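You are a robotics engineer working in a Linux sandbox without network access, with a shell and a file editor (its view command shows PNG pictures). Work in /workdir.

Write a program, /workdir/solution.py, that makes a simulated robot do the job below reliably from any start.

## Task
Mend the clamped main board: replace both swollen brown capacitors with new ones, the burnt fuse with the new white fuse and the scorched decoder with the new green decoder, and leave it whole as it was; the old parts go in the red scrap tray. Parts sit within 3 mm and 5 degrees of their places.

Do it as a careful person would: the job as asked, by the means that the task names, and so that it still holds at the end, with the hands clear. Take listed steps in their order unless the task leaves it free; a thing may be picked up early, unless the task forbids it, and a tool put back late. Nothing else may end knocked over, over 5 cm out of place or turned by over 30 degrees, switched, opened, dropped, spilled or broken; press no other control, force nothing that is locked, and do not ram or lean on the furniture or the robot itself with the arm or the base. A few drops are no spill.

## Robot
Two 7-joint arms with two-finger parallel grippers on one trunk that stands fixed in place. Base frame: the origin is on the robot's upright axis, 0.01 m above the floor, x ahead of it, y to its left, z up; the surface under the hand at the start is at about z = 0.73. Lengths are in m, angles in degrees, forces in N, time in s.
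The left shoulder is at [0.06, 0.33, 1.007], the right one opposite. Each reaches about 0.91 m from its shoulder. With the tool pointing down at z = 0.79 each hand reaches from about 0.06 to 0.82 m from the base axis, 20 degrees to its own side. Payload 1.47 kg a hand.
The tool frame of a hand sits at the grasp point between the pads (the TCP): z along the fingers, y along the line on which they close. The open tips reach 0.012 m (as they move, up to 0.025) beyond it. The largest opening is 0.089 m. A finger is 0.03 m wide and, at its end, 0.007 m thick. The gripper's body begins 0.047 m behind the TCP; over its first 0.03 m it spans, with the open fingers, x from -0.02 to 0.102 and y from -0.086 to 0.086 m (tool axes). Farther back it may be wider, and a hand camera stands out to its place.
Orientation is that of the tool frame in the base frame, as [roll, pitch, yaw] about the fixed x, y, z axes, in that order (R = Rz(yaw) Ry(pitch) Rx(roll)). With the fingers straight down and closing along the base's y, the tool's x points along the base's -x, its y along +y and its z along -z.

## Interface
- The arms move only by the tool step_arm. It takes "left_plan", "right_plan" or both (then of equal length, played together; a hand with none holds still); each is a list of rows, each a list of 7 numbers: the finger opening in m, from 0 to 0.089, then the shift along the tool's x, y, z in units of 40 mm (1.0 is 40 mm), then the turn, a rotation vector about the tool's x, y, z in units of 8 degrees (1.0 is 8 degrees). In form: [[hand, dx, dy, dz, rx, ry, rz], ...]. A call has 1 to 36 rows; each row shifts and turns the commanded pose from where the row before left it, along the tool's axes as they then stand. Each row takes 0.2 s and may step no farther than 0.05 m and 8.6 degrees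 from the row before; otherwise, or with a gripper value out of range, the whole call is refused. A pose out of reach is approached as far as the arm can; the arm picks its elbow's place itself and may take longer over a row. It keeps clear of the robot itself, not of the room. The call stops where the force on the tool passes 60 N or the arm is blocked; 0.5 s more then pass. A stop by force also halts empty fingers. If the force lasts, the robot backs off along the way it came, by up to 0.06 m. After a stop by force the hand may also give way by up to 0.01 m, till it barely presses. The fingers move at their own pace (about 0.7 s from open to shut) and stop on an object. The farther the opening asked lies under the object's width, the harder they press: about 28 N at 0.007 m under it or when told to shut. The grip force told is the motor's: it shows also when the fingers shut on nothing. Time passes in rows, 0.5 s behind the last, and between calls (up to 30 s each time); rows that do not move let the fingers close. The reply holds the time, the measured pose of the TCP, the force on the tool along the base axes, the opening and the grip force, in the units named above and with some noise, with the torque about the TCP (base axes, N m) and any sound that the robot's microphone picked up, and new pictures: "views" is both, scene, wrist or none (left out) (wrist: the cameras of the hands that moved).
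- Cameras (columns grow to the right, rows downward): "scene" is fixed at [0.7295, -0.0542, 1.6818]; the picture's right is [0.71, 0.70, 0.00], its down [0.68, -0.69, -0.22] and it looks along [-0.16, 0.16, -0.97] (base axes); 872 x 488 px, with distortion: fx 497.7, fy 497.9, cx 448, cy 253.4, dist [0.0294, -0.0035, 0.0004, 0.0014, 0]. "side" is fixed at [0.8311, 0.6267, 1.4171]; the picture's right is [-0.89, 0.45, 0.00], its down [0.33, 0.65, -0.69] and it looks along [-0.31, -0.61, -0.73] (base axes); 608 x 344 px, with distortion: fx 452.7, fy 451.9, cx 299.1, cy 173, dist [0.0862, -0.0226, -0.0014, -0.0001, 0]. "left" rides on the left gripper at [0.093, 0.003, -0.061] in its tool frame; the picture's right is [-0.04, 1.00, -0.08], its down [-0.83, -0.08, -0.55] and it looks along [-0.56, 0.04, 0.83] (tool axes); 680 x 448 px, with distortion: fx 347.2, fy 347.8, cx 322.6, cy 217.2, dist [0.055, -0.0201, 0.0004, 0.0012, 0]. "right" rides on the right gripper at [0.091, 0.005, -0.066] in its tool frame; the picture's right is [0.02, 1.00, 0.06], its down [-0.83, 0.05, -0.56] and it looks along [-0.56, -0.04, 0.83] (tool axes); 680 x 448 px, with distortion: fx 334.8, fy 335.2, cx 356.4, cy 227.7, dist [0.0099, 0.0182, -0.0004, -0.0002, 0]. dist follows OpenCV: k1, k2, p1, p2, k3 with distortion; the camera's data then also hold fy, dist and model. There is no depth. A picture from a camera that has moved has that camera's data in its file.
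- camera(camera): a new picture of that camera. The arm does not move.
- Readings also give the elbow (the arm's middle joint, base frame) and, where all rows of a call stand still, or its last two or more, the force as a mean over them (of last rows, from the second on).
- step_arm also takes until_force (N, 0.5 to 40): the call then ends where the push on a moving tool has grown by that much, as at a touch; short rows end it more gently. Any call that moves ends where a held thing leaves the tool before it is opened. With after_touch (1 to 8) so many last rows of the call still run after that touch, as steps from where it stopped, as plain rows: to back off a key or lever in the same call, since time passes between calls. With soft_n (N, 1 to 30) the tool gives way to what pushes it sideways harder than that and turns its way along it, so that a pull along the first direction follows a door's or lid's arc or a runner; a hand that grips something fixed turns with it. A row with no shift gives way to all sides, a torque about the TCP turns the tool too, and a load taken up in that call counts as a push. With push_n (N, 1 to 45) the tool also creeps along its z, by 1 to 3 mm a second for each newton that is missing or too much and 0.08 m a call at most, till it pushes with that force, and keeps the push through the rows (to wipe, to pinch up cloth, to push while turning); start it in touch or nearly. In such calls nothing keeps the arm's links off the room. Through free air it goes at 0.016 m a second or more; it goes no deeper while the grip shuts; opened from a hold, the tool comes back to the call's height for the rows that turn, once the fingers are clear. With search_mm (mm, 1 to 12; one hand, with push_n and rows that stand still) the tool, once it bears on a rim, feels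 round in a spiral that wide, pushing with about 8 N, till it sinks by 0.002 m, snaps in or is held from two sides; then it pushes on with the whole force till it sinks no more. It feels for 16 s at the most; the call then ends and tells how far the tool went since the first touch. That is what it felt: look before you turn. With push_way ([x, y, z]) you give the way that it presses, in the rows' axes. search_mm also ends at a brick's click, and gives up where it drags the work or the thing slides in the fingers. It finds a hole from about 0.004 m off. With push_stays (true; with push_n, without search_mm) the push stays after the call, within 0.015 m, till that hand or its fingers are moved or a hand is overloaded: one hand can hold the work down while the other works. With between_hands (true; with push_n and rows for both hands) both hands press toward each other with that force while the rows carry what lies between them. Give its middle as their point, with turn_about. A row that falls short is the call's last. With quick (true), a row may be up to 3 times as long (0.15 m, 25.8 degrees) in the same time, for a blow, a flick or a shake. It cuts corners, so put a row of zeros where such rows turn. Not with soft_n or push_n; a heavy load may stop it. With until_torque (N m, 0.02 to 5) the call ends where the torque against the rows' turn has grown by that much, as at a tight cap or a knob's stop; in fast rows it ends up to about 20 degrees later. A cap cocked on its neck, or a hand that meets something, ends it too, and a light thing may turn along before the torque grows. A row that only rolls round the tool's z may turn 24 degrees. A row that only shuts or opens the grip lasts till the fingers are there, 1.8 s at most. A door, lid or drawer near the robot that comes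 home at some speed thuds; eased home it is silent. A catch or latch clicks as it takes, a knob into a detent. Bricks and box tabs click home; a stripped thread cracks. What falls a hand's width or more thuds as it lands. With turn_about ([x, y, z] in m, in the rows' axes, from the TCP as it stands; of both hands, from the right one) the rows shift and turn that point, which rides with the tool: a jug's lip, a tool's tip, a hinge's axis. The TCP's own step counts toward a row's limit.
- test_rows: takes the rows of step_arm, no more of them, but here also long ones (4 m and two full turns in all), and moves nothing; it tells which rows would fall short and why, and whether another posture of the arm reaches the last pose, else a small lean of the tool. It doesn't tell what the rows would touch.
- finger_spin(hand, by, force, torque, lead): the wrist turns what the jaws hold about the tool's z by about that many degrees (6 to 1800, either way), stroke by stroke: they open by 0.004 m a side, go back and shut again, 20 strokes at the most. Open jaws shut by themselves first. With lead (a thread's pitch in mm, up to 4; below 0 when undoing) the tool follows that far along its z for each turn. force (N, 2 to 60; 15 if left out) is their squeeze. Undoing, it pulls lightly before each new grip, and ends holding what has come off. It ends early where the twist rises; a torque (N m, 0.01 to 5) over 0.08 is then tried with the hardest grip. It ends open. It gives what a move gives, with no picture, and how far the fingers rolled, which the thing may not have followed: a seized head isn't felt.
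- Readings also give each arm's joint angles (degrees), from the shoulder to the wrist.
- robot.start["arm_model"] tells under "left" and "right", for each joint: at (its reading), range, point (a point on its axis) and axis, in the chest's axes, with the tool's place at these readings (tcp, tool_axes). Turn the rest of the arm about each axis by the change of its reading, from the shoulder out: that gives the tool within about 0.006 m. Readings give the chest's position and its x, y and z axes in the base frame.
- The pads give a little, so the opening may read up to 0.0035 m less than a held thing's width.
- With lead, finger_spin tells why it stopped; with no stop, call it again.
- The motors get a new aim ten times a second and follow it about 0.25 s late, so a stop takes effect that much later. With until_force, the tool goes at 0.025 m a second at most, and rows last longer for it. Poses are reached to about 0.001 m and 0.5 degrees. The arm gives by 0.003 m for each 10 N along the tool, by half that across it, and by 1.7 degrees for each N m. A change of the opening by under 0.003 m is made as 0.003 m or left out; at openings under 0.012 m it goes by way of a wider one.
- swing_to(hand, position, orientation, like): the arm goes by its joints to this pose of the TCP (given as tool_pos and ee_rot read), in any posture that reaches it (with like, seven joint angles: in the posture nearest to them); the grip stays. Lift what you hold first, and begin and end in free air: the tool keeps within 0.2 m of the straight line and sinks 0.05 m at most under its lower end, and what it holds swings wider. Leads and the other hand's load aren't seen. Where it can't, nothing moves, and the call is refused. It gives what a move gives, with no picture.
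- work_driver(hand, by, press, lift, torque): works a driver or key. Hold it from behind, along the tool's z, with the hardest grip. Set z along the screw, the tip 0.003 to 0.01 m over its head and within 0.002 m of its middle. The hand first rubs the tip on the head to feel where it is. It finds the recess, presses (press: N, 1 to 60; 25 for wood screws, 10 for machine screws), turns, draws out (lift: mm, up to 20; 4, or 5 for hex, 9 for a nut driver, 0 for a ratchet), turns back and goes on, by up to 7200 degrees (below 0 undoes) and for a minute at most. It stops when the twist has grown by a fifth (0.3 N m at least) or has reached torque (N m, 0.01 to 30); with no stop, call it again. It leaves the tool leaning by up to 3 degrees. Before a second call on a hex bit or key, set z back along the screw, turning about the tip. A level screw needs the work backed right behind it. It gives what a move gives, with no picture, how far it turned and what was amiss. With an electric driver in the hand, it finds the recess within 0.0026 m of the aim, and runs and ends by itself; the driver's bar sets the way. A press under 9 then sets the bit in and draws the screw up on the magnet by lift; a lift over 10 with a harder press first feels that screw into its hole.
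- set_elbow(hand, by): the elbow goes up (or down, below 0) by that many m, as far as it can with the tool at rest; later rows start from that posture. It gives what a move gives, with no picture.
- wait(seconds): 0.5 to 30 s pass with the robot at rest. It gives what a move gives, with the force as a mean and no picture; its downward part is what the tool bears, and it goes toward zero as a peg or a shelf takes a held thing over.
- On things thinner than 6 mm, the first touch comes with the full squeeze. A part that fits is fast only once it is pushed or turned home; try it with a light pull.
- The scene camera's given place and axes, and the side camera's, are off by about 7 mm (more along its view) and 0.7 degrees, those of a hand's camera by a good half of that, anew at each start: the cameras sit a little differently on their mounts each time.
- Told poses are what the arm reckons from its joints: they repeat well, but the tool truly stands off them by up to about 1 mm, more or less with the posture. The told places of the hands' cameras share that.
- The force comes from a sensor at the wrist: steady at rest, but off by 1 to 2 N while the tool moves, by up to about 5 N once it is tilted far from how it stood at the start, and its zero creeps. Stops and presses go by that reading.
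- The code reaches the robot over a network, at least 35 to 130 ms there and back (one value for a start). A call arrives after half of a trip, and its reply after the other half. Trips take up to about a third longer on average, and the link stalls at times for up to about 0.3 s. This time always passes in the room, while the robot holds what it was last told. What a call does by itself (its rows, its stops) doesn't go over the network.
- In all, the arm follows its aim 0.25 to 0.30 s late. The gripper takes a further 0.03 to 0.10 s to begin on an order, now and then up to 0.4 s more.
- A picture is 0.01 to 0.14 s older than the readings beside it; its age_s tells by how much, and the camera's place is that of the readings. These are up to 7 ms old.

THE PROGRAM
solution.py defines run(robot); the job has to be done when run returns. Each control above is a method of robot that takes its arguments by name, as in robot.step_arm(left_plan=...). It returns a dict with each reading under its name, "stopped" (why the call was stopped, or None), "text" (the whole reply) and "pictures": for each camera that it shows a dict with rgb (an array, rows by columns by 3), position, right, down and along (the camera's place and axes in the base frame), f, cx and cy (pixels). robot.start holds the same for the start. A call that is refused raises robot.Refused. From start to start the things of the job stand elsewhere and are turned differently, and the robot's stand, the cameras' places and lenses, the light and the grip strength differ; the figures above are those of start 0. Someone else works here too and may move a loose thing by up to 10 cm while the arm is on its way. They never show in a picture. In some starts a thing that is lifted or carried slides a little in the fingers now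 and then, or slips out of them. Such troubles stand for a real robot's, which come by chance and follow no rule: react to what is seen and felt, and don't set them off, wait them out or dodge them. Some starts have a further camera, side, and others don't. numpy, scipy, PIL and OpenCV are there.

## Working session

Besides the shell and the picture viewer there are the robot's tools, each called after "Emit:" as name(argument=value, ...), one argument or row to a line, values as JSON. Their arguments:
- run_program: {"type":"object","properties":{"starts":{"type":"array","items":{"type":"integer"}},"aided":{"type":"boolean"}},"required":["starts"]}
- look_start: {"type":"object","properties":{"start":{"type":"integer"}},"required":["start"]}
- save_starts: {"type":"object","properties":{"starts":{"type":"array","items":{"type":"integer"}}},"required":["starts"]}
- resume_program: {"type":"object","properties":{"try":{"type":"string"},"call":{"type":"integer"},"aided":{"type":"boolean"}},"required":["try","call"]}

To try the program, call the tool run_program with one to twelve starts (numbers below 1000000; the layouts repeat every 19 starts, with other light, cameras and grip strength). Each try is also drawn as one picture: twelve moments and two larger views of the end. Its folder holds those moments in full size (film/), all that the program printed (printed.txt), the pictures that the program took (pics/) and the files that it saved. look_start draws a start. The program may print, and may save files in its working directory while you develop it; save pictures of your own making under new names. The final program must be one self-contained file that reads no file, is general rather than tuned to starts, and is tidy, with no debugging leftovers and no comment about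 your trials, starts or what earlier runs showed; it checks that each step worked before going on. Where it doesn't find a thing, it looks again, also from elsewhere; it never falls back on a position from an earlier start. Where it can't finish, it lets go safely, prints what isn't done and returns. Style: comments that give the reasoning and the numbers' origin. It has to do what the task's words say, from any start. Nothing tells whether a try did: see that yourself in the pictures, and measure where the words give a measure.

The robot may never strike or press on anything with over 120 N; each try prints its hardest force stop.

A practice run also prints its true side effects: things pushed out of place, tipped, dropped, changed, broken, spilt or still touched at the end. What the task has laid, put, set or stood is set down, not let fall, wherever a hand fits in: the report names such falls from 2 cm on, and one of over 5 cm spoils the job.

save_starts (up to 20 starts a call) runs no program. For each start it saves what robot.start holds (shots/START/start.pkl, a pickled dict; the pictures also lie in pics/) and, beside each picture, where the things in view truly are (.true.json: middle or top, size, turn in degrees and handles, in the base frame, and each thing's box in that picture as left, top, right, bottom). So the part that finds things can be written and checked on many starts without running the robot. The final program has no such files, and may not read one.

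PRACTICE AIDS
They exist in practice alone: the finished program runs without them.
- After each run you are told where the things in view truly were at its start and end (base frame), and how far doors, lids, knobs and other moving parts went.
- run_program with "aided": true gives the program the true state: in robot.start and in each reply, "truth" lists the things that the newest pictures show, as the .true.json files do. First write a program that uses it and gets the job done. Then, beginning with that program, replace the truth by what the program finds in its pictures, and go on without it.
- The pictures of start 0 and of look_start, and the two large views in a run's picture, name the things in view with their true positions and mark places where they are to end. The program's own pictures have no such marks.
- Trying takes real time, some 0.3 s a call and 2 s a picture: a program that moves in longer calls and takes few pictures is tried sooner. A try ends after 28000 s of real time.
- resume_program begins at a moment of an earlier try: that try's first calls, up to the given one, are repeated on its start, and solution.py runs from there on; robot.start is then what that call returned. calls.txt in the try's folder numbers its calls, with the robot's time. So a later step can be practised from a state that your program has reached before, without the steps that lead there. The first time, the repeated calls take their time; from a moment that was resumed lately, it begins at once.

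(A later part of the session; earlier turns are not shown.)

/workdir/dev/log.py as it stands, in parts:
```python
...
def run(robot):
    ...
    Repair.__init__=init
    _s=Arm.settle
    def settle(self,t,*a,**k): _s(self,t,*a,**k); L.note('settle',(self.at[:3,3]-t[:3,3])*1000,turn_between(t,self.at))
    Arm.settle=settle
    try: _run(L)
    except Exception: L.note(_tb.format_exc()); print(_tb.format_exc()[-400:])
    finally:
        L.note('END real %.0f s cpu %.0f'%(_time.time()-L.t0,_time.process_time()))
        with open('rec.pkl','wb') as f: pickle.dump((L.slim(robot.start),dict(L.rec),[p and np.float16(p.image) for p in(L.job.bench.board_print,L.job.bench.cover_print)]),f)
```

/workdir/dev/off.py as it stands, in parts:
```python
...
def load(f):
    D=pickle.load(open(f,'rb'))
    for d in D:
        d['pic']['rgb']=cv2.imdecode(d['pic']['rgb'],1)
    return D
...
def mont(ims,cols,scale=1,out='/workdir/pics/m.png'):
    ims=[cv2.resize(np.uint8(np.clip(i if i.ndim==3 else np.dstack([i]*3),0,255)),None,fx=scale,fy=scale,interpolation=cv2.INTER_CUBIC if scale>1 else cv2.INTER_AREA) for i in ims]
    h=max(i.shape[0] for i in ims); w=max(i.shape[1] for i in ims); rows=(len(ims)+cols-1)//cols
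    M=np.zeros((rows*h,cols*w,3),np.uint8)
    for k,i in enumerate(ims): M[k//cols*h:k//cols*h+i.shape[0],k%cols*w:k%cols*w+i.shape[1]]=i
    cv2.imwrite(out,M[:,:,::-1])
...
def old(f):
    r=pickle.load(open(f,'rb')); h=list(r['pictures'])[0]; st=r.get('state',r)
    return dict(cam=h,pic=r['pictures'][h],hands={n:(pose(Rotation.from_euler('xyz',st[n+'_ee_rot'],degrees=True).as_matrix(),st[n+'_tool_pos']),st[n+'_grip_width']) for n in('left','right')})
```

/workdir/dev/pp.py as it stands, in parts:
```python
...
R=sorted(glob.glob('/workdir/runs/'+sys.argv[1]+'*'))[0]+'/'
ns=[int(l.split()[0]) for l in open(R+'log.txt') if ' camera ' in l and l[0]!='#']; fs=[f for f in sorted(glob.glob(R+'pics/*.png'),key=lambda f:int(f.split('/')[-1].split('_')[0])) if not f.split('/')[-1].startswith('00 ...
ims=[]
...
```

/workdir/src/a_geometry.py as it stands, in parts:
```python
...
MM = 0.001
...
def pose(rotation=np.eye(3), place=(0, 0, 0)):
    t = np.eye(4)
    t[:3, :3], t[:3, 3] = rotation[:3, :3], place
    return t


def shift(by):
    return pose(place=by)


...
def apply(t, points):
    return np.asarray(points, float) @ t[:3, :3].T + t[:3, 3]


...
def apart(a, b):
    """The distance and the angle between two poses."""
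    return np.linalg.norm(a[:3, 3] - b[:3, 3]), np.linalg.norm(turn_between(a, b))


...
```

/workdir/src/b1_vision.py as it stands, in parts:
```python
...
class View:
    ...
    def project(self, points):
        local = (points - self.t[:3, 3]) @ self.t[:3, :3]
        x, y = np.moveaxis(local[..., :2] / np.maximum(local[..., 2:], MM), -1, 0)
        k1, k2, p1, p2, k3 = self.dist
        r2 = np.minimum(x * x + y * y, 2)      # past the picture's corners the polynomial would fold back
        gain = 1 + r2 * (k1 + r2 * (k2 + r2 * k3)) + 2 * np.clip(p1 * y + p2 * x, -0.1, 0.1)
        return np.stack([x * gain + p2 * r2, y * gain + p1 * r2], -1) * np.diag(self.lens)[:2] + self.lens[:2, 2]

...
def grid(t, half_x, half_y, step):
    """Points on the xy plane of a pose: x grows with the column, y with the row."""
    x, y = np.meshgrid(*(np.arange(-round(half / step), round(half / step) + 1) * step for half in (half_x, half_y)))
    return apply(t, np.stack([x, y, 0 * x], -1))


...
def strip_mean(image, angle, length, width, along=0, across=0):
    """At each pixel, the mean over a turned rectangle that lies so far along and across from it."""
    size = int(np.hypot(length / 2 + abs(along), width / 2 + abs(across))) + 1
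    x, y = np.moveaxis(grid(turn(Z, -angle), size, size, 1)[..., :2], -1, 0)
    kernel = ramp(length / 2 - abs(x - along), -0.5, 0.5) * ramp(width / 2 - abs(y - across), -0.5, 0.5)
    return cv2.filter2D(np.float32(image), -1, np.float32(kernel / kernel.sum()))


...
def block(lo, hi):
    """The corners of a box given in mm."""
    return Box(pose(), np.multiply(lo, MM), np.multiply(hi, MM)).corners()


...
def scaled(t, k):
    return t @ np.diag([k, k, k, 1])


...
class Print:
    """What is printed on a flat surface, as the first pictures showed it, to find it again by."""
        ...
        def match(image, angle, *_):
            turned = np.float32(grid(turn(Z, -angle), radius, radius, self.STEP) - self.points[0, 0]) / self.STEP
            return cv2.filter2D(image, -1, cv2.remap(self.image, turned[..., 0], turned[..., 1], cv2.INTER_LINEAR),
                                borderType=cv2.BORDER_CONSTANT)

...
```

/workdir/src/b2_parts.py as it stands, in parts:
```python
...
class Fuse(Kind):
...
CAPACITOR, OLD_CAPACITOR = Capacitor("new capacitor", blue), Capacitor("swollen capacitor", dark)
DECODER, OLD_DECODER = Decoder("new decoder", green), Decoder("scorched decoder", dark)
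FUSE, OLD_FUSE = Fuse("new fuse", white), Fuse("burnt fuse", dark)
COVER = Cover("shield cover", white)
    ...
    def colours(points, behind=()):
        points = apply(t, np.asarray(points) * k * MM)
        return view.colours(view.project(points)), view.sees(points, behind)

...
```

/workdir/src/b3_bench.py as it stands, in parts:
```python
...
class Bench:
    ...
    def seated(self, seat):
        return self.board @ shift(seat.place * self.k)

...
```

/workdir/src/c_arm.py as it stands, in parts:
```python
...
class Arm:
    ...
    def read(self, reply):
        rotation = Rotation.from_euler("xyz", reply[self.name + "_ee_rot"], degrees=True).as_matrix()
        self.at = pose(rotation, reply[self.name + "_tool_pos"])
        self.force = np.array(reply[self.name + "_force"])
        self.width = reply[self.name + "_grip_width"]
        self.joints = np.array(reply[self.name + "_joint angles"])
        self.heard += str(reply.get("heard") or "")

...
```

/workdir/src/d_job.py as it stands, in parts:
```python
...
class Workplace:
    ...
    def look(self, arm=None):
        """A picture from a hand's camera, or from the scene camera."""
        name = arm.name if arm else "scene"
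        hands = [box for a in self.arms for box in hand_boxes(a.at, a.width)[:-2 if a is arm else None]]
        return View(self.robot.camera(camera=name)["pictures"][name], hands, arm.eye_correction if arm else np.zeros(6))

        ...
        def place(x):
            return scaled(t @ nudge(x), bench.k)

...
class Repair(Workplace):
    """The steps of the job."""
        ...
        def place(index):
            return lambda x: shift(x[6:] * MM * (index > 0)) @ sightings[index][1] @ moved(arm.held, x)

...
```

Emit:
run_program(
  starts=[1,2,3,5,6,8],
)

```text
start 1: the program ran to its end; ended at 742 s after 456 calls; force stops 0; side effects: the hand isn't clear of mb can2; picture: runs/014_start1/film.png
truly, at the start (base frame, m): clamped main board middle [0.616, -0.095, 0.771], turned -86.0 degrees; new blue capacitor middle [0.673, 0.147, 0.763], turned -66.0 degrees; new blue capacitor middle [0.653, 0.084, 0.763], turned 75.0 degrees; new white fuse middle [0.584, 0.019, 0.755], turned -144.0 degrees; new green decoder middle [0.475, -0.01, 0.752], turned -163.0 degrees; tin shield cover middle [0.637, -0.142, 0.795], turned -86.0 degrees; swollen brown capacitor middle [0.584, -0.032, 0.796], turned -86.0 degrees; swollen brown capacitor middle [0.641, -0.028, 0.796], turned -86.0 degrees; burnt fuse middle [0.578, -0.096, 0.787], turned -86.0 degrees; red scrap tray top [0.666, -0.352, 0.756], turned -83.0 degrees; slate work mat middle [0.612, -0.114, 0.754], turned -83.0 degrees; red scrap tray middle [0.666, -0.352, 0.765], turned -83.0 degrees
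truly, at the end (base frame, m): clamped main board middle [0.615, -0.095, 0.771], turned -86.0 degrees; new blue capacitor middle [0.673, 0.146, 0.763], turned -66.0 degrees; new blue capacitor middle [0.608, -0.033, 0.788], turned -81.0 degrees; new white fuse middle [0.584, 0.019, 0.755], turned -145.0 degrees; new green decoder middle [0.475, -0.01, 0.752], turned -164.0 degrees; tin shield cover middle [0.636, -0.141, 0.795], turned -86.0 degrees; swollen brown capacitor middle [0.693, -0.388, 0.767], turned -134.0 degrees; swollen brown capacitor middle [0.647, -0.337, 0.767], turned -121.0 degrees; burnt fuse middle [0.578, -0.096, 0.787], turned -86.0 degrees; red scrap tray top [0.666, -0.352, 0.756], turned -83.0 degrees; slate work mat middle [0.612, -0.114, 0.754], turned -83.0 degrees; red scrap tray middle [0.666, -0.352, 0.765], turned -83.0 degrees; blue cloth middle [0.573, -0.557, 0.765], its own corners [[0.703, -0.605, 0.745], [0.657, -0.53, 0.745], [0.509, -0.495, 0.745], [0.442, -0.639, 0.766]], 28% lying open
Trouble: the new capacitor has fallen off its seat
Trouble: there is no room to put the new capacitor down
Trouble: the new capacitor has fallen off its seat
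Trouble: the new capacitor is no longer where it was
Trouble: the left arm was stopped (stopped (left hand): the arm was blocked (upper arm on something outside); the commanded pose is now the measured one)

  File "solution.py", line 1771, in g
    try: r=f(*a,**k)
           ~^^^^^^^^
  File "solution.py", line 1673, in fit_new
    if not self.press_home(arm, seat):
           ~~~~~~~~~~~~~~~^^^^^^^^^^^
  File "solution.py", line 1774, in g
    if L.fails>MAXFAIL: raise RuntimeError('too many failures')
                        ^^^^^^^^^^^^^^^^^^^^^^^^^^^^^^^^^^^^^^^
RuntimeError: too many failures

start 2: the program ran to its end; ended at 937 s after 609 calls; force stops 0; side effects: none; picture: runs/014_start2/film.png
truly, at the start (base frame, m): clamped main board middle [0.66, -0.006, 0.764], turned -88.0 degrees; new blue capacitor middle [0.822, 0.246, 0.749], turned 71.0 degrees; new blue capacitor middle [0.801, 0.136, 0.749], turned 3.0 degrees; new white fuse middle [0.656, 0.331, 0.749], turned 44.0 degrees; new green decoder middle [0.56, 0.147, 0.742], turned -178.0 degrees; tin shield cover middle [0.679, -0.051, 0.787], turned -88.0 degrees; swollen brown capacitor middle [0.632, 0.055, 0.788], turned -88.0 degrees; swollen brown capacitor middle [0.687, 0.057, 0.788], turned -88.0 degrees; burnt fuse middle [0.625, -0.005, 0.779], turned -88.0 degrees; red scrap tray top [0.669, -0.215, 0.75], turned -96.0 degrees; red scrap tray middle [0.669, -0.215, 0.761], turned -96.0 degrees; slate work mat middle [0.67, 0.017, 0.748], turned -96.0 degrees; blue cloth middle [0.592, -0.488, 0.759], its own corners [[0.716, -0.55, 0.739], [0.679, -0.47, 0.739], [0.535, -0.419, 0.739], [0.453, -0.554, 0.761]], 28% lying open
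truly, at the end (base frame, m): clamped main board middle [0.659, -0.006, 0.764], turned -88.0 degrees; new blue capacitor middle [0.631, 0.055, 0.788], turned -87.0 degrees; new blue capacitor middle [0.686, 0.057, 0.788], turned -89.0 degrees; new white fuse middle [0.623, -0.005, 0.779], turned 92.0 degrees; new green decoder middle [0.643, -0.046, 0.774], turned -88.0 degrees; tin shield cover middle [0.678, -0.05, 0.787], turned -88.0 degrees; swollen brown capacitor middle [0.689, -0.194, 0.761], turned -92.0 degrees; swollen brown capacitor middle [0.694, -0.227, 0.761], turned -130.0 degrees; burnt fuse middle [0.647, -0.223, 0.753], turned 172.0 degrees; scorched decoder middle [0.654, -0.243, 0.764], turned -88.0 degrees; red scrap tray top [0.669, -0.215, 0.75], turned -96.0 degrees; blue cloth middle [0.592, -0.488, 0.759], its own corners [[0.716, -0.55, 0.739], [0.679, -0.47, 0.739], [0.535, -0.419, 0.739], [0.453, -0.554, 0.761]], 28% lying open; red scrap tray middle [0.669, -0.215, 0.761], turned -96.0 degrees
Trouble: the new decoder has fallen off its seat
Trouble: no new decoder was found
Trouble: no new decoder was found

start 3: the program ran to its end; ended at 856 s after 521 calls; force stops 0; side effects: mb decoder is still touched; picture: runs/014_start3/film.png
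truly, at the start (base frame, m): clamped main board middle [0.6, -0.016, 0.771], turned -88.0 degrees; new blue capacitor middle [0.682, 0.216, 0.763], turned -125.0 degrees; new blue capacitor middle [0.706, 0.153, 0.755], turned 25.0 degrees; new white fuse middle [0.5, 0.207, 0.755], turned 71.0 degrees; new green decoder middle [0.507, -0.041, 0.756], turned 0.0 degrees; tin shield cover middle [0.619, -0.062, 0.795], turned -88.0 degrees; swollen brown capacitor middle [0.57, 0.048, 0.796], turned -88.0 degrees; swollen brown capacitor middle [0.627, 0.05, 0.796], turned -88.0 degrees; burnt fuse middle [0.562, -0.015, 0.786], turned -88.0 degrees; red scrap tray top [0.622, -0.264, 0.756], turned -88.0 degrees; red scrap tray middle [0.622, -0.264, 0.767], turned -88.0 degrees; slate work mat middle [0.59, -0.023, 0.754], turned -88.0 degrees
truly, at the end (base frame, m): clamped main board middle [0.599, -0.015, 0.771], turned -88.0 degrees; new blue capacitor middle [0.578, 0.021, 0.788], turned -6.0 degrees; new blue capacitor middle [0.626, 0.051, 0.796], turned -87.0 degrees; new white fuse middle [0.562, -0.015, 0.788], turned 92.0 degrees; new green decoder middle [0.431, 0.023, 0.861], turned -156.0 degrees; tin shield cover middle [0.429, -0.098, 0.761], turned -8.0 degrees; swollen brown capacitor middle [0.626, -0.291, 0.767], turned -102.0 degrees; swollen brown capacitor middle [0.627, -0.263, 0.774], turned -127.0 degrees; burnt fuse middle [0.606, -0.232, 0.76], turned -128.0 degrees; scorched decoder middle [0.656, -0.227, 0.76], turned -88.0 degrees; red scrap tray top [0.622, -0.264, 0.756], turned -88.0 degrees; slate work mat middle [0.59, -0.023, 0.754], turned -88.0 degrees; red scrap tray middle [0.622, -0.264, 0.767], turned -88.0 degrees
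Trouble: the new capacitor cannot be gripped where it lies
Trouble: the new capacitor cannot be gripped where it lies
Trouble: the new capacitor cannot be gripped where it lies
Trouble: the new capacitor has fallen off its seat
Trouble: the right arm did not get there (stopped in row 1 (right hand): the arm was blocked; the commanded pose is now the measured one)
(*arguments)
    ~~~~^^^^^^^^^^^^
  File "solution.py", line 1771, in g
    try: r=f(*a,**k)
           ~^^^^^^^^
  File "solution.py", line 1670, in fit_new
    self.inspect(arm)
    ~~~~~~~~~~~~^^^^^
  File "solution.py", line 1774, in g
    if L.fails>MAXFAIL: raise RuntimeError('too many failures')
                        ^^^^^^^^^^^^^^^^^^^^^^^^^^^^^^^^^^^^^^^
RuntimeError: too many failures

start 5: the program ran to its end; ended at 1066 s after 647 calls; force stops 0; side effects: none; picture: runs/014_start5/film.png
truly, at the start (base frame, m): clamped main board middle [0.604, -0.097, 0.769], turned -87.0 degrees; new blue capacitor middle [0.702, 0.081, 0.761], turned 175.0 degrees; new blue capacitor middle [0.757, 0.146, 0.754], turned 167.0 degrees; new white fuse middle [0.56, 0.212, 0.754], turned -111.0 degrees; new green decoder middle [0.542, 0.102, 0.755], turned 58.0 degrees; tin shield cover middle [0.623, -0.142, 0.792], turned -87.0 degrees; swollen brown capacitor middle [0.574, -0.036, 0.793], turned -87.0 degrees; swollen brown capacitor middle [0.629, -0.033, 0.793], turned -87.0 degrees; burnt fuse middle [0.568, -0.097, 0.784], turned -87.0 degrees; red scrap tray top [0.606, -0.297, 0.755], turned -94.0 degrees; red scrap tray middle [0.606, -0.297, 0.766], turned -94.0 degrees; slate work mat middle [0.601, -0.062, 0.752], turned -95.0 degrees
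truly, at the end (base frame, m): clamped main board middle [0.598, -0.104, 0.769], turned -86.0 degrees; new blue capacitor middle [0.622, -0.039, 0.794], turned -86.0 degrees; new blue capacitor middle [0.296, 0.12, 0.754], turned 164.0 degrees; new white fuse middle [0.562, -0.104, 0.784], turned -86.0 degrees; new green decoder middle [0.619, -0.148, 0.791], turned -85.0 degrees; tin shield cover middle [0.619, -0.148, 0.792], turned -86.0 degrees; swollen brown capacitor middle [0.587, -0.322, 0.766], turned -79.0 degrees; swollen brown capacitor middle [0.634, -0.28, 0.766], turned -75.0 degrees; burnt fuse middle [0.593, -0.281, 0.758], turned -106.0 degrees; scorched decoder middle [0.627, -0.335, 0.759], turned -6.0 degrees; red scrap tray top [0.606, -0.297, 0.755], turned -94.0 degrees; blue cloth middle [0.545, -0.557, 0.764], its own corners [[0.671, -0.613, 0.744], [0.631, -0.535, 0.744], [0.485, -0.49, 0.744], [0.409, -0.629, 0.765]], 28% lying open; red scrap tray middle [0.606, -0.297, 0.766], turned -94.0 degrees
Trouble: the new capacitor did not go in
Trouble: the new capacitor did not go in
Trouble: the left arm did not get there (out of reach)
Trouble: the left arm did not get there (out of reach)
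Trouble: the left arm did not get there (out of reach)

start 6: the program ran to its end; ended at 977 s after 626 calls; force stops 0; side effects: the hand isn't clear of mb can1; picture: runs/014_start6/film.png
truly, at the start (base frame, m): clamped main board middle [0.589, -0.15, 0.772], turned -88.0 degrees; new blue capacitor middle [0.716, 0.013, 0.756], turned -117.0 degrees; new blue capacitor middle [0.791, -0.212, 0.756], turned 173.0 degrees; new white fuse middle [0.558, 0.155, 0.756], turned -27.0 degrees; new green decoder middle [0.455, -0.006, 0.749], turned -113.0 degrees; tin shield cover middle [0.608, -0.197, 0.796], turned -88.0 degrees; swollen brown capacitor middle [0.559, -0.086, 0.797], turned -88.0 degrees; swollen brown capacitor middle [0.616, -0.084, 0.797], turned -88.0 degrees; burnt fuse middle [0.551, -0.149, 0.788], turned -88.0 degrees; red scrap tray top [0.597, -0.356, 0.757], turned -92.0 degrees; red scrap tray middle [0.597, -0.356, 0.767], turned -92.0 degrees; slate work mat middle [0.581, -0.113, 0.755], turned -92.0 degrees; blue cloth middle [0.537, -0.622, 0.766], its own corners [[0.665, -0.676, 0.746], [0.623, -0.599, 0.746], [0.476, -0.557, 0.746], [0.403, -0.698, 0.768]], 28% lying open
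truly, at the end (base frame, m): clamped main board middle [0.579, -0.155, 0.772], turned -85.0 degrees; new blue capacitor middle [0.411, -0.051, 0.756], turned -123.0 degrees; new blue capacitor middle [0.603, -0.087, 0.797], turned -84.0 degrees; new white fuse middle [0.542, -0.156, 0.788], turned -85.0 degrees; new green decoder middle [0.446, -0.008, 0.749], turned -114.0 degrees; tin shield cover middle [0.405, -0.151, 0.763], turned -5.0 degrees; swollen brown capacitor middle [0.611, -0.381, 0.768], turned -104.0 degrees; swollen brown capacitor middle [0.621, -0.352, 0.768], turned -71.0 degrees; burnt fuse middle [0.582, -0.336, 0.76], turned -125.0 degrees; scorched decoder middle [0.565, -0.404, 0.761], turned -86.0 degrees; red scrap tray top [0.597, -0.362, 0.757], turned -90.0 degrees; slate work mat middle [0.571, -0.12, 0.755], turned -90.0 degrees; red scrap tray middle [0.597, -0.362, 0.767], turned -90.0 degrees; blue cloth middle [0.537, -0.622, 0.766], its own corners [[0.665, -0.676, 0.746], [0.623, -0.599, 0.746], [0.476, -0.557, 0.746], [0.403, -0.698, 0.768]], 28% lying open
Trouble: the new capacitor is no longer where it was
Trouble: the new capacitor did not go in
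Trouble: the new capacitor is no longer where it was
Trouble: the new capacitor did not go in
Trouble: the new fuse is no longer where it was
         ~^^^^^^^^
  File "solution.py", line 1667, in fit_new
    arm = self.fetch(seat)
  File "solution.py", line 1522, in fetch
    self.pick_up(kind, t, *choice)
    ~~~~~~~~~~~~^^^^^^^^^^^^^^^^^^
  File "solution.py", line 1774, in g
    if L.fails>MAXFAIL: raise RuntimeError('too many failures')
                        ^^^^^^^^^^^^^^^^^^^^^^^^^^^^^^^^^^^^^^^
RuntimeError: too many failures

start 8: the program ran to its end; ended at 900 s after 597 calls; force stops 0; side effects: none; picture: runs/014_start8/film.png
truly, at the start (base frame, m): clamped main board middle [0.646, -0.008, 0.761], turned -80.0 degrees; new blue capacitor middle [0.771, 0.295, 0.746], turned -38.0 degrees; new blue capacitor middle [0.716, 0.169, 0.753], turned 131.0 degrees; new white fuse middle [0.556, 0.326, 0.746], turned -64.0 degrees; new green decoder middle [0.551, 0.102, 0.747], turned -10.0 degrees; tin shield cover middle [0.67, -0.049, 0.783], turned -80.0 degrees; swollen brown capacitor middle [0.609, 0.047, 0.785], turned -80.0 degrees; swollen brown capacitor middle [0.662, 0.057, 0.785], turned -80.0 degrees; burnt fuse middle [0.611, -0.013, 0.776], turned -80.0 degrees; red scrap tray top [0.677, -0.196, 0.747], turned -89.0 degrees; red scrap tray middle [0.677, -0.196, 0.758], turned -89.0 degrees; slate work mat middle [0.649, 0.032, 0.745], turned -89.0 degrees
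truly, at the end (base frame, m): clamped main board middle [0.644, -0.008, 0.761], turned -79.0 degrees; new blue capacitor middle [0.607, 0.047, 0.785], turned -78.0 degrees; new blue capacitor middle [0.66, 0.055, 0.787], turned -80.0 degrees; new white fuse middle [0.481, 0.049, 0.739], turned -64.0 degrees; new green decoder middle [0.669, -0.048, 0.781], turned -79.0 degrees; tin shield cover middle [0.669, -0.048, 0.783], turned -79.0 degrees; swollen brown capacitor middle [0.704, -0.236, 0.757], turned -116.0 degrees; swollen brown capacitor middle [0.661, -0.176, 0.758], turned -133.0 degrees; burnt fuse middle [0.69, -0.22, 0.75], turned -95.0 degrees; scorched decoder middle [0.659, -0.222, 0.751], turned -59.0 degrees; red scrap tray top [0.677, -0.196, 0.747], turned -89.0 degrees; blue cloth middle [0.636, -0.479, 0.757], its own corners [[0.767, -0.525, 0.736], [0.72, -0.451, 0.736], [0.571, -0.418, 0.736], [0.507, -0.563, 0.758]], 28% lying open; red scrap tray middle [0.677, -0.196, 0.758], turned -89.0 degrees
Trouble: the right arm did not get there (stopped in row 1 (right hand): the arm was blocked; the commanded pose is now the measured one)
Trouble: there is no room to put the new fuse down
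Trouble: there is no room to put the new fuse down
Trouble: there is no room to put the new fuse down
```

```bash
cd /workdir; ls runs/014_start1; cat > sec <<'E'
#!/bin/bash
# sec RUN NAME NTH [lines] : compact section of the log after the NTH '>> NAME'
f=$(ls -d /workdir/runs/$1*|head -1)/log.txt
a=$(grep -n ">> $2" $f | sed -n "$3p" | cut -d: -f1)
n=${4:-$(tail -n +$((a+1)) $f | grep -n -m1 ">>" | cut -d: -f1)}
/workdir/lg $1 $a $((a+${n:-30}-1)) a | grep -v -E "fit register|TEXT" | sed -E 's/^[0-9]+:([0-9]+) [0-9.]+ (st )?/\1 /; s/ w [0-9.]+ ?/ /'
E
chmod +x sec; ./sec 014_start1 set_in 1; ./sec 014_start1 press_home 1;  ./sec 014_start1 inspect 1 | grep "#"; ./sec 014_start2 set_in 4; ./sec 014_start2 press_home 3 2; ./sec 014_start2 press_home 4
```

```text
calls.txt
film
film.png
log.txt
pics
printed.txt
rec.pkl
solution.py
256:# >> set_in (left seat:capacitor)
193 sw L 0 [642.2 -28.4 888.9] F [-0.3 -0.2 -0.6] [31 47 0 61 2 69 152] 
194 L 2 [641.8 -28.6 869.1] F [-0.2 -0.2 -0.8] 
259:195 camera left
261:# register T([616 -95.6 777.4] [0 0 -86]) 1.3049
262:196 camera left
263:# fit follow_slide [-0.9 0 0.4 0 -1.9 0] 0.88
197 L 14 [641.8 -28.8 835.7] F [-0.4 -0.4 -0.5] 
265:# settle [-0.1 0.2 0.2] [0.1 0 0]
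198 L 8 until_=3 [642.1 -28.7 830.1] F [0.2 0 0.5] TOUCH 
199 L 1 [641.9 -28.7 830.1] F [1.2 0.4 1.5] 
200 L 1 [641.8 -28.3 829.4] F [2 -0.8 5.1] 
201 L 3 push_n=12 search=3 [643.2 -29.9 827.9] F [-1 -3.2 6] 
202 L 1 [643.1 -29.8 827.9] F [-1.5 -1.7 7.4] 
203 L 1 [642.7 -29.8 828] F [2 -1.9 10.8] 
204 L 1 [643.2 -30.1 828] F [-2.6 0.6 4.5] 
274:# set_in -> True 0.6s
275:# >> press_home (left seat:capacitor)
205 L 1 [643.1 -30.1 828.4] F [-0.1 0 -0.5] 
206 L 3 [645.4 -29.6 855.9] F [-0.2 -0.3 -0.5] 
207 L 1 [645.3 -29.6 855.7] F [-0.2 -0.3 -0.6] 
208 L 12 [643.4 -27.7 847.1] F [-0.2 -0.3 0] 
209 L 12 [642.2 -28 847.4] F [-0.1 -0.3 -0.4] 
210 L 12 [640.8 -29.5 847.4] F [0 -0.3 -0.2] 
211 L 12 [641.1 -29.1 847.5] F [0 -0.3 -0.8] 
283:# settle [0.1 -0.4 0.3] [0 -0.1 0.1]
212 L 7 until_=3 [641 -28.4 833.7] F [-0.4 -0.3 -0.2] 
285:# FAILED in press_home the capacitor has fallen off its seat
243:# >> inspect (left)
251:# fit measure_held [1.2 -0.3 -0.8 -1 2.7 -0.4 -0.5 -2.8 0.4] 0.94
252:# measure_held T([1.7 -0.3 24.5] [179 -3 -152])
765:# >> set_in (right seat:decoder)
537 sw R 0 [676.9 -48.2 877.2] F [1.1 0.6 0.7] [23 47 2 63 -2 69 -66] 
538 R 2 [676.8 -47.8 857.3] F [0.9 0.2 0.6] 
768:539 camera right
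770:# register T([658.2 -4.9 769.5] [0 0 -88]) 1.2400
771:540 camera right
772:# fit follow_slide [0.4 0 -0.5 0 -3.1 0.2] 1.00
541 R 14 [675.9 -49.9 823] F [0.7 0.4 0.6] 
774:# settle [-0.1 -0.1 0] [-0.1 0.2 0.1]
542 R 8 until_=3 [675.9 -49.3 816.8] F [1.2 0.7 1.3] TOUCH 
543 R 1 [675.4 -49.7 816.8] F [1.2 1.4 3.7] 
544 R 1 [675.3 -49.8 816.9] F [0.9 0.5 7.1] 
545 R 1 [675.1 -49.9 816.9] F [2.4 1.6 7.7] 
546 R 1 [674.9 -49.8 816.9] F [2.2 0.6 11.3] 
547 R 1 [675.6 -49.6 816.9] F [-2.4 -0.4 6] 
781:# set_in -> True 0.5s
568:# >> press_home (right seat:fuse)
392 R 1 [623 -8.4 806] F [0.5 0 0.8] 
782:# >> press_home (right seat:decoder)
548 R 1 [675.4 -49.8 816.8] F [0.6 0.8 0.8] 
549 R 3 [675.7 -48.9 843.9] F [0.8 0.7 0.8] 
550 R 1 [675.7 -48.9 844] F [0.7 0.6 0.8] 
551 R 13 [676.6 -49.4 831] F [0.8 0.5 0.7] 
787:# settle [0.2 0.2 0.3] [-0.1 0 0.1]
552 R 7 until_=3 [676.6 -49.5 816.8] F [0.7 0.6 0.7] 
789:# FAILED in press_home the decoder has fallen off its seat
```

```bash
cd /workdir && cat > dev/ins.py <<'E'
import sys,glob,re,numpy as np
for d in sorted(glob.glob('/workdir/runs/'+sys.argv[1]+'*')):
    L=open(d+'/log.txt').read().split('\n'); print('==',d.split('/')[-1]); out=None; home=None; insp=''
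    for i,l in enumerate(L):
        if 'fit measure_held' in l: insp=l.split('held ')[1].replace('-0.0','0').replace('0.0','0')
        if '>>' in l and '>> press_home' not in l and out: print(' '.join(out)); out=None
        if '>> set_in' in l: out=[str(i),l.split('(')[1][0].upper(),l.split(':')[1][:3]]; home=None
        if out is None: continue
        if '>> press_home' in l: out.append('|rel')
        if 'fit follow_slide' in l: v=l.split('[')[1].replace(']','').split(); out.append('sl(%s %s %s %s)'%(v[0],v[2],v[4],v[6]))
        m=re.match(r'(\d+) \S+ st . (\d+) (.*?)\[(.*?)\] F \[(.*?)\] w (\S+)(.*)',l)
        if m:
            p,F=(np.array(m.group(j).split(),float) for j in(4,5))
            if home is not None and (abs(F[2])>2.5 or 'TOUCH' in l or 'snap' in l or 'search' in l):
                o=p-home; out.append(('T' if 'TOUCH' in l else 'S(%.1f,%.1f)'%tuple(o[:2]) if 'search' in l else '')+'%.1f@%d'%(o[2],F[2])+('SNAP(%.1f,%.1f)'%tuple(o[:2]) if 'snap' in l else ''))
        if l.startswith('# settle'): e=np.array(l.split('[')[1].split(']')[0].split(),float); home=p-e-[0,0,9 if '|rel' in out else 11]
        if 'FAILED' in l: out.append('FAIL')
E
python dev/ins.py 014
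```

```text
== 014_start1
255 L cap sl(-0.9 0.4 -1.9 0.88) T5.6@0 4.9@5 S(1.3,-0.9)3.4@6 3.4@7 3.5@10 3.5@4 |rel FAIL
419 R cap sl(0.5 1.3 -2.2 0.95) T4.4@0 3.5@5 3.5@8 3.3@12 3.4@3 |rel FAIL
558 L cap FAIL
== 014_start2
244 L cap sl(-0.3 -0.8 2.4 0.95) T6.7@0 4.9@2 S(0.4,0.6)0.2@0SNAP(0.4,0.6) |rel
360 L cap sl(0.1 -1.5 1.3 1.00) T3.9@-1 3.1@5 2.8@7 0.4@7SNAP(0.1,0.5) 0.5@3 |rel
546 R fus sl(-0.5 -0.0 1.8 0.52) T2.2@0 2.2@3 2.2@6 1.7@9 0.6@11 0.6@4 |rel T1.6@1 1.3@6 0.9@10 -1.2@17SNAP(-1.0,-0.5) -0.8@7
764 R dec sl(0.4 -0.5 -3.1 1.00) T4.8@1 4.8@3 4.9@7 4.9@7 4.9@11 4.9@6 |rel FAIL
== 014_start3
268 L cap sl(1.0 -1.4 0.7 1.00) T6.0@0 4.4@4 S(-0.7,1.4)0.3@10 0.3@8 0.2@12 0.2@3 |rel T5.2@0 5.2@5 5.0@11 4.6@17 1.2@20SNAP(-0.7,0.2) 1.2@5
404 R cap sl(-0.4 -0.4 -3.6 0.78) T4.6@0 4.6@2 4.6@6 S(3.7,-0.2)-0.7@8 -0.9@9 -1.3@10 -1.4@4 |rel FAIL
520 R fus sl(-0.3 -0.3 -0.0 0.55) T3.5@0 3.1@5 2.9@8 2.7@11 2.7@2 |rel T3.1@0 2.7@6 2.3@10 0.9@16 0.7@25 0.6@33 0.5@40 0.4@47 0.9@4 FAIL
== 014_start5
224 R cap sl(-0.1 -0.7 -2.9 0.85) T5.9@0 5.7@3 S(5.0,-2.5)3.2@8
243 R cap sl(-0.0 0.5 -1.8 0.86) T5.9@0 5.1@4 S(1.8,-3.4)3.2@5 3.1@7 3.1@11 2.9@5 |rel T4.7@0 4.7@5 4.4@12 3.3@19 -0.2@23SNAP(-10.3,0.0) 0.7@8
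374 L cap sl(-0.3 -0.4 -0.2 1.00) T5.0@0 4.7@5 S(1.7,3.7)3.5@6 3.6@2
393 L cap sl(-0.4 -0.1 -0.8 1.00) T5.0@0 5.0@2 4.7@5 S(1.8,5.5)3.8@7 FAIL
479 R cap sl(0.1 0.7 -2.9 0.93) T4.6@0 4.0@6 S(-4.6,-5.3)3.3@0
498 R cap sl(0.3 -0.3 -1.1 1.00) T4.7@0 4.7@3 4.2@5 S(-4.5,-2.2)2.8@6 FAIL
672 R fus sl(-0.8 0.4 -0.0 0.67) T2.1@-3 1.9@5 1.9@8 1.6@11 |rel T1.5@-1 0.8@2SNAP(-0.4,0.0)
850 L dec sl(0.0 1.4 -4.6 1.00) T1.3@-1 -0.8@2 -1.3@5 -1.4@8 -1.2@4 |rel FAIL
== 014_start6
288 R cap sl(0.1 -1.2 -4.7 1.00) T5.6@-2 5.6@3 5.2@7 S(0.7,0.2)3.8@0 3.8@6 3.8@13 3.7@3 |rel T5.3@1 5.4@6 5.3@12 5.1@17 4.6@24 1.1@28SNAP(-1.7,0.9) 1.2@9
414 R cap sl(0.0 -1.5 1.2 0.95) T7.1@-1 7.0@3 5.9@5 S(-5.7,-2.9)4.3@0
433 R cap sl(0.6 -0.1 6.3 0.95) T6.8@0 6.8@3 5.9@5 S(-2.7,-1.4)4.5@0 FAIL
542 R cap sl(-0.3 0.0 -2.2 1.00) T5.4@0 4.9@5 S(-3.8,-2.4)3.0@6
560 R cap sl(0.0 -0.7 -2.5 0.95) T5.4@0 5.4@2 4.9@6 S(-2.0,-3.0)3.0@1 3.0@8 2.8@14 2.9@2 FAIL
769 L fus sl(0.1 0.3 1.0 0.72) T3.4@0 3.4@4 2.9@6 1.9@10 2.0@5 |rel T3.2@0 2.9@4 2.7@10 1.7@14 -0.7@20SNAP(-3.7,0.1) 0.4@8
== 014_start8
217 R cap sl(1.0 0.5 -5.2 0.94) T6.2@0 4.8@4 S(-0.4,0.5)1.1@7 1.0@9 0.9@10 0.6@5 |rel T5.0@0 4.6@4 4.1@10 2.3@17 1.5@22 1.5@29 FAIL
350 L cap sl(-0.0 -0.2 -3.3 1.00) T4.9@0 4.9@2 4.2@4 S(0.6,-0.2)-1.6@0SNAP(0.6,-0.2) |rel
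774 R dec sl(0.5 0.2 1.7 0.98) T2.1@0 2.0@2 1.8@4 1.6@7 1.6@11 2.0@6 |rel T2.4@0 2.5@5 2.4@10 2.1@17 1.0@21SNAP(-1.6,-0.7) 0.9@10
```

```bash
cd /workdir/dev && cat > rr.py <<'E'
from off import *
import json
KINDS={k.name:k for k in(CAPACITOR,OLD_CAPACITOR,DECODER,OLD_DECODER,FUSE,OLD_FUSE,COVER)}; KINDS[None]=None
class Run:
    def __init__(s,name):
        s.R=R=sorted(glob.glob('/workdir/runs/'+name+'*'))[0]+'/'
        s.start,s.rec,pr=pickle.load(open(R+'rec.pkl','rb'))
        for p in s.start['pictures'].values(): p['rgb']=np.zeros((4,4,3))
        s.Refused=Exception; s.J=Repair(s); s.B=s.J.bench; s.log=open(R+'log.txt').read().split('\n')
        s.ns=sorted(s.rec); s.fs=[f for f in sorted(glob.glob(R+'pics/*.png'),key=lambda f:int(f.split('/')[-1].split('_')[0])) if not f.split('/')[-1].startswith('000')]
        for n,im,h in zip(('board_print','cover_print'),pr,((.074,.044),COVER.size[:2]/2-2*MM)):
            p=Print.__new__(Print); p.points=grid(pose(),*h,Print.STEP); p.image=np.float32(im); setattr(s.B,n,p)
    def camera(s,camera):
        f=s.fs[s.ns.index(s.n)]; p=json.load(open(f[:-3]+'json')); p['rgb']=cv2.imread(f)[:,:,::-1]; s.raw=p['rgb']; return dict(pictures={camera:p})
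    def state(s,n):
        st=s.rec[n]; s.n=n
        for a,d in zip(s.J.arms,st['arms']): a.__dict__.update(d); a.load=KINDS[d['load']]
        s.B.__dict__.update(st['bench']); s.B.loose=[(KINDS[e[0]],*e[1:]) for e in st['loose']]
        for x,h in zip(s.B.seats,st['holds']): x.holds=KINDS[h]
    def V(s,n):
        s.state(n); h=s.fs[s.ns.index(n)][:-4].split('_')[-1]; s.arm=None if h=='scene' else s.J.arms[h=='right']; v=s.J.look(s.arm); v.raw=s.raw; return v
    def cams(s,line,before=0,after=0):
        c=[(i,int(l.split()[0])) for i,l in enumerate(s.log) if ' camera ' in l and l[0]!='#']
        return ([n for i,n in c if i<line][-before:] if before else [])+[n for i,n in c if i>=line][:after]
def zoom(v,center,r=40,S=4,hulls=(),dots=()):
    c=np.int32(v.project(center)); M=np.array([[S,0,-(c[0]-r)*S],[0,S,-(c[1]-r)*S]],float)
    im=cv2.warpAffine(np.ascontiguousarray(v.raw),M,(2*r*S,2*r*S),flags=cv2.INTER_CUBIC); P=lambda p:(v.project(p)-(c-r))*S
    for h in hulls: cv2.polylines(im,[cv2.convexHull(np.int32(P(h)*16))],True,(255,0,0),1,cv2.LINE_AA,4)
    for d in dots: cv2.circle(im,tuple(np.int32(P(d)).tolist()),2,(255,0,0),-1)
    return im
def parthulls(kind,t,k):
    b=-kind.size[2]/2/MM
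    return [apply(t,kind.body*k)]+[apply(t,block((x-a/2,-c/2,b-5.6),(x+a/2,c/2,b))*k) for x,a,c in kind.prongs]
e=lambda t:((t[:3,3]*1000).round(1),Rotation.from_matrix(t[:3,:3]).as_euler('xyz',degrees=True).round(1))
E
cat > i1.py <<'E'
from rr import *
ims=[]
for a in sys.argv[1:]:
    name,line=a.split(':'); r=Run(name); ns=r.cams(int(line),3,2); r.V(ns[-1]); arm=r.arm; held=arm.held; kind=arm.load
    for n in ns[:3]:
        v=r.V(n); t=arm.at@held; ims.append(zoom(v,apply(t,-.008*Z),50,3,parthulls(kind,t,r.B.k)))
    v=r.V(ns[-1]); t=arm.at@held; ims.append(zoom(v,t[:3,3],50,3,parthulls(kind,t,r.B.k)))
    s=min(r.B.seats,key=lambda s:apart(r.B.seated(s),t)[0]); T=r.B.seated(s); b=5.5-s.place[2]/MM
    ims.append(zoom(v,apply(T,b*MM*r.B.k*Z),25+25*(kind is DECODER),6-3*(kind is DECODER),[apply(T,block((x-a/2,-c/2,b-.01),(x+a/2,c/2,b))*r.B.k) for x,a,c in kind.prongs]))
mont(ims,5)
E
python i1.py 014_start5:374 014_start5:479 014_start6:414 014_start1:419
```

```text
(no output)
```

View /workdir/pics/m.png

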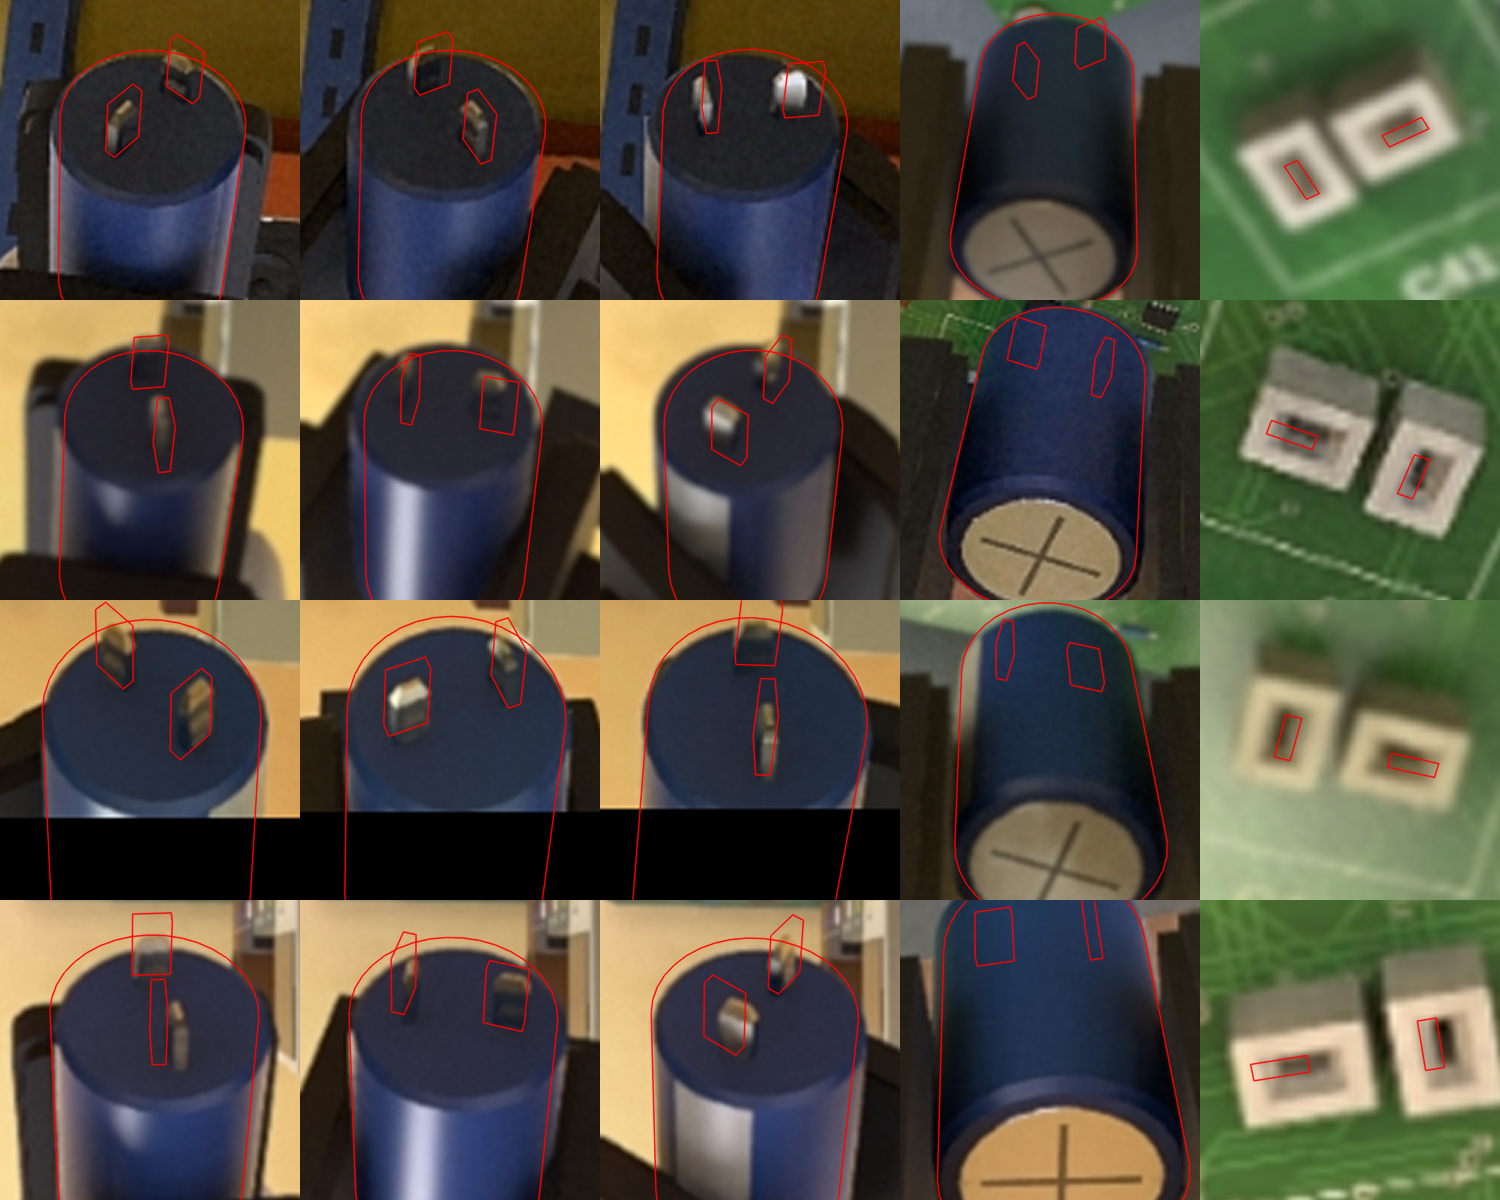

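```bash
cd /workdir/dev && cat > i2.py <<'E'
from rr import *
ims=[]; maps={}
for d in sorted(glob.glob('../runs/014*')):
    r=Run(d.split('/')[-1])
    for i,l in enumerate(r.log):
        if '>> set_in' in l and ('cap' in l or 'dec' in l or 'fus' in l):
            if not any('follow_slide' in x for x in r.log[i:i+12]): continue
            n=r.cams(i,0,2)[-1]; v=r.V(n); arm=r.arm; t=arm.at@arm.held; k=r.B.k
            s=min((s for s in r.B.seats if s.new is arm.load),key=lambda s:apart(r.B.seated(s),t)[0]); T=scaled(r.B.seated(s),k)@shift(((11 if 'fus' in l else 5.5)*MM-s.place[2])*Z)
            m=v.colours(v.project(grid(T,.02,.007,.0001))); maps.setdefault(r.B.seats.index(s),[]).append(m/m.mean()*120)
            if 'cap' in l:
                m=v.colours(v.project(grid(scaled(t,k)@shift(.011*Z),.008,.008,.0002))); g=np.log(m[...,0]+15)
                A=np.arange(-44,45,1); sc=[(lambda q:q[28:53,28:53])(sum(strip_mean(g,a+b,50,3,0,4)+strip_mean(g,a+b,50,3,0,-4)-2*strip_mean(g,a+b,50,2) for b in(0,90))) for a in A]
                j=np.unravel_index(np.argmax(sc),np.shape(sc)); print(d[-6:],i,arm.name,'roll',A[j[0]],'off',(j[2]-12)*.2,(j[1]-12)*.2,'%.2f'%np.max(sc),e(arm.held))
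out=[]
for s,ms in sorted(maps.items()):
    for m in [np.mean(ms,0)]+(ms*2)[:2]:
        m=np.uint8(np.clip(m,0,255)).copy()
        for x in range(0,401,20):
            for y in range(10,141,20): m[y,x]=(255,0,0)
        m[70,::4]=m[::4,200]=(255,0,0); out.append(m[::-1])
mont(out,3,1.25)
E
python i2.py | sed -E 's/([0-9]\.[0-9])[0-9]{3,}/\1/g; s/array//g; s/  */ /g'
```

```text
start1 255 left roll -1 off 1.4 1.4 1.07 (([ 1.7, -0.3, 24.5]), ([ 179.5, -2.7, -152.1]))
start1 419 right roll -9 off 0.2 0.2 1.24 (([-0.3, -0.1, 26.4]), ([-179.9, 0. , -93.5]))
start1 630 left roll -2 off -0.4 -1.0 1.12 (([ 1.2, -0.1, 25. ]), ([177.8, -0.4, 60.4]))
start2 244 left roll -1 off -0.4 -1.6 0.96 (([ 0.8, -0.3, 25.4]), ([-179.4, 0.3, 62.3]))
start2 360 left roll 2 off -0.6 -1.8 1.04 (([ 0.7, -0.1, 24.6]), ([-179.3, -0.1, 65.5]))
start3 268 left roll 2 off 0.6 1.0 0.95 (([ 0.7, 0. , 25.4]), ([ 178.8, -1.3, -107.8]))
start3 404 right roll 25 off 1.6 -1.6 1.77 (([ 1.1, 0.3, 27.5]), ([179. , 2.9, 147.6]))
start5 224 right roll -4 off 0.6 2.4 1.36 (([ 0.8, 0.3, 25.3]), ([-179.1, 0.4, -99.8]))
start5 243 right roll -3 off 0.4 1.4 1.36 (([ 0.6, 0.1, 24.7]), ([-176.2, 0.9, -99.8]))
start5 374 left roll -4 off -0.8 -0.8 0.65 (([-0.9, 0.2, 24.6]), ([-179.6, 0.3, 55.7]))
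start5 393 left roll -4 off -0.6 -0.8 0.64 (([-0.9, 0.2, 24.6]), ([-179.6, 0.3, 55.7]))
start5 479 right roll -1 off -0.6 0.8 1.21 (([ 0.7, -0.2, 24.1]), ([179.3, -1.3, -75.7]))
start5 498 right roll 0 off -0.6 2.0 1.24 (([ 0.7, -0. , 24.9]), ([-177.9, -1.9, -75.7]))
start6 288 right roll 2 off 2.0 -1.8 0.87 (([-0.4, 0.2, 26. ]), ([-176.2, -2.2, 130.4]))
start6 414 right roll -5 off 0.2 -2.0 0.99 (([ 0.9, 0.3, 26.9]), ([177.4, 1. , 106. ]))
start6 433 right roll -5 off 0.4 -1.4 0.80 (([ 1. , 0.3, 25.4]), ([178.6, 0.8, 106. ]))
start6 542 right roll -2 off 1.0 -2.0 0.93 (([ 0.4, 0.3, 25.8]), ([177.7, 1.2, 124.2]))
start6 560 right roll -1 off 1.6 -2.2 0.92 (([ 0.4, 0.3, 25.8]), ([177.7, 1.2, 124.2]))
start8 217 right roll -1 off 0.4 0.0 1.20 (([-0.8, -0. , 26.8]), ([169.9, 6.2, 117.3]))
start8 350 left roll -2 off -1.6 -1.2 1.01 (([-0.2, -0.3, 26. ]), ([179.8, -1.3, 38.1]))
```

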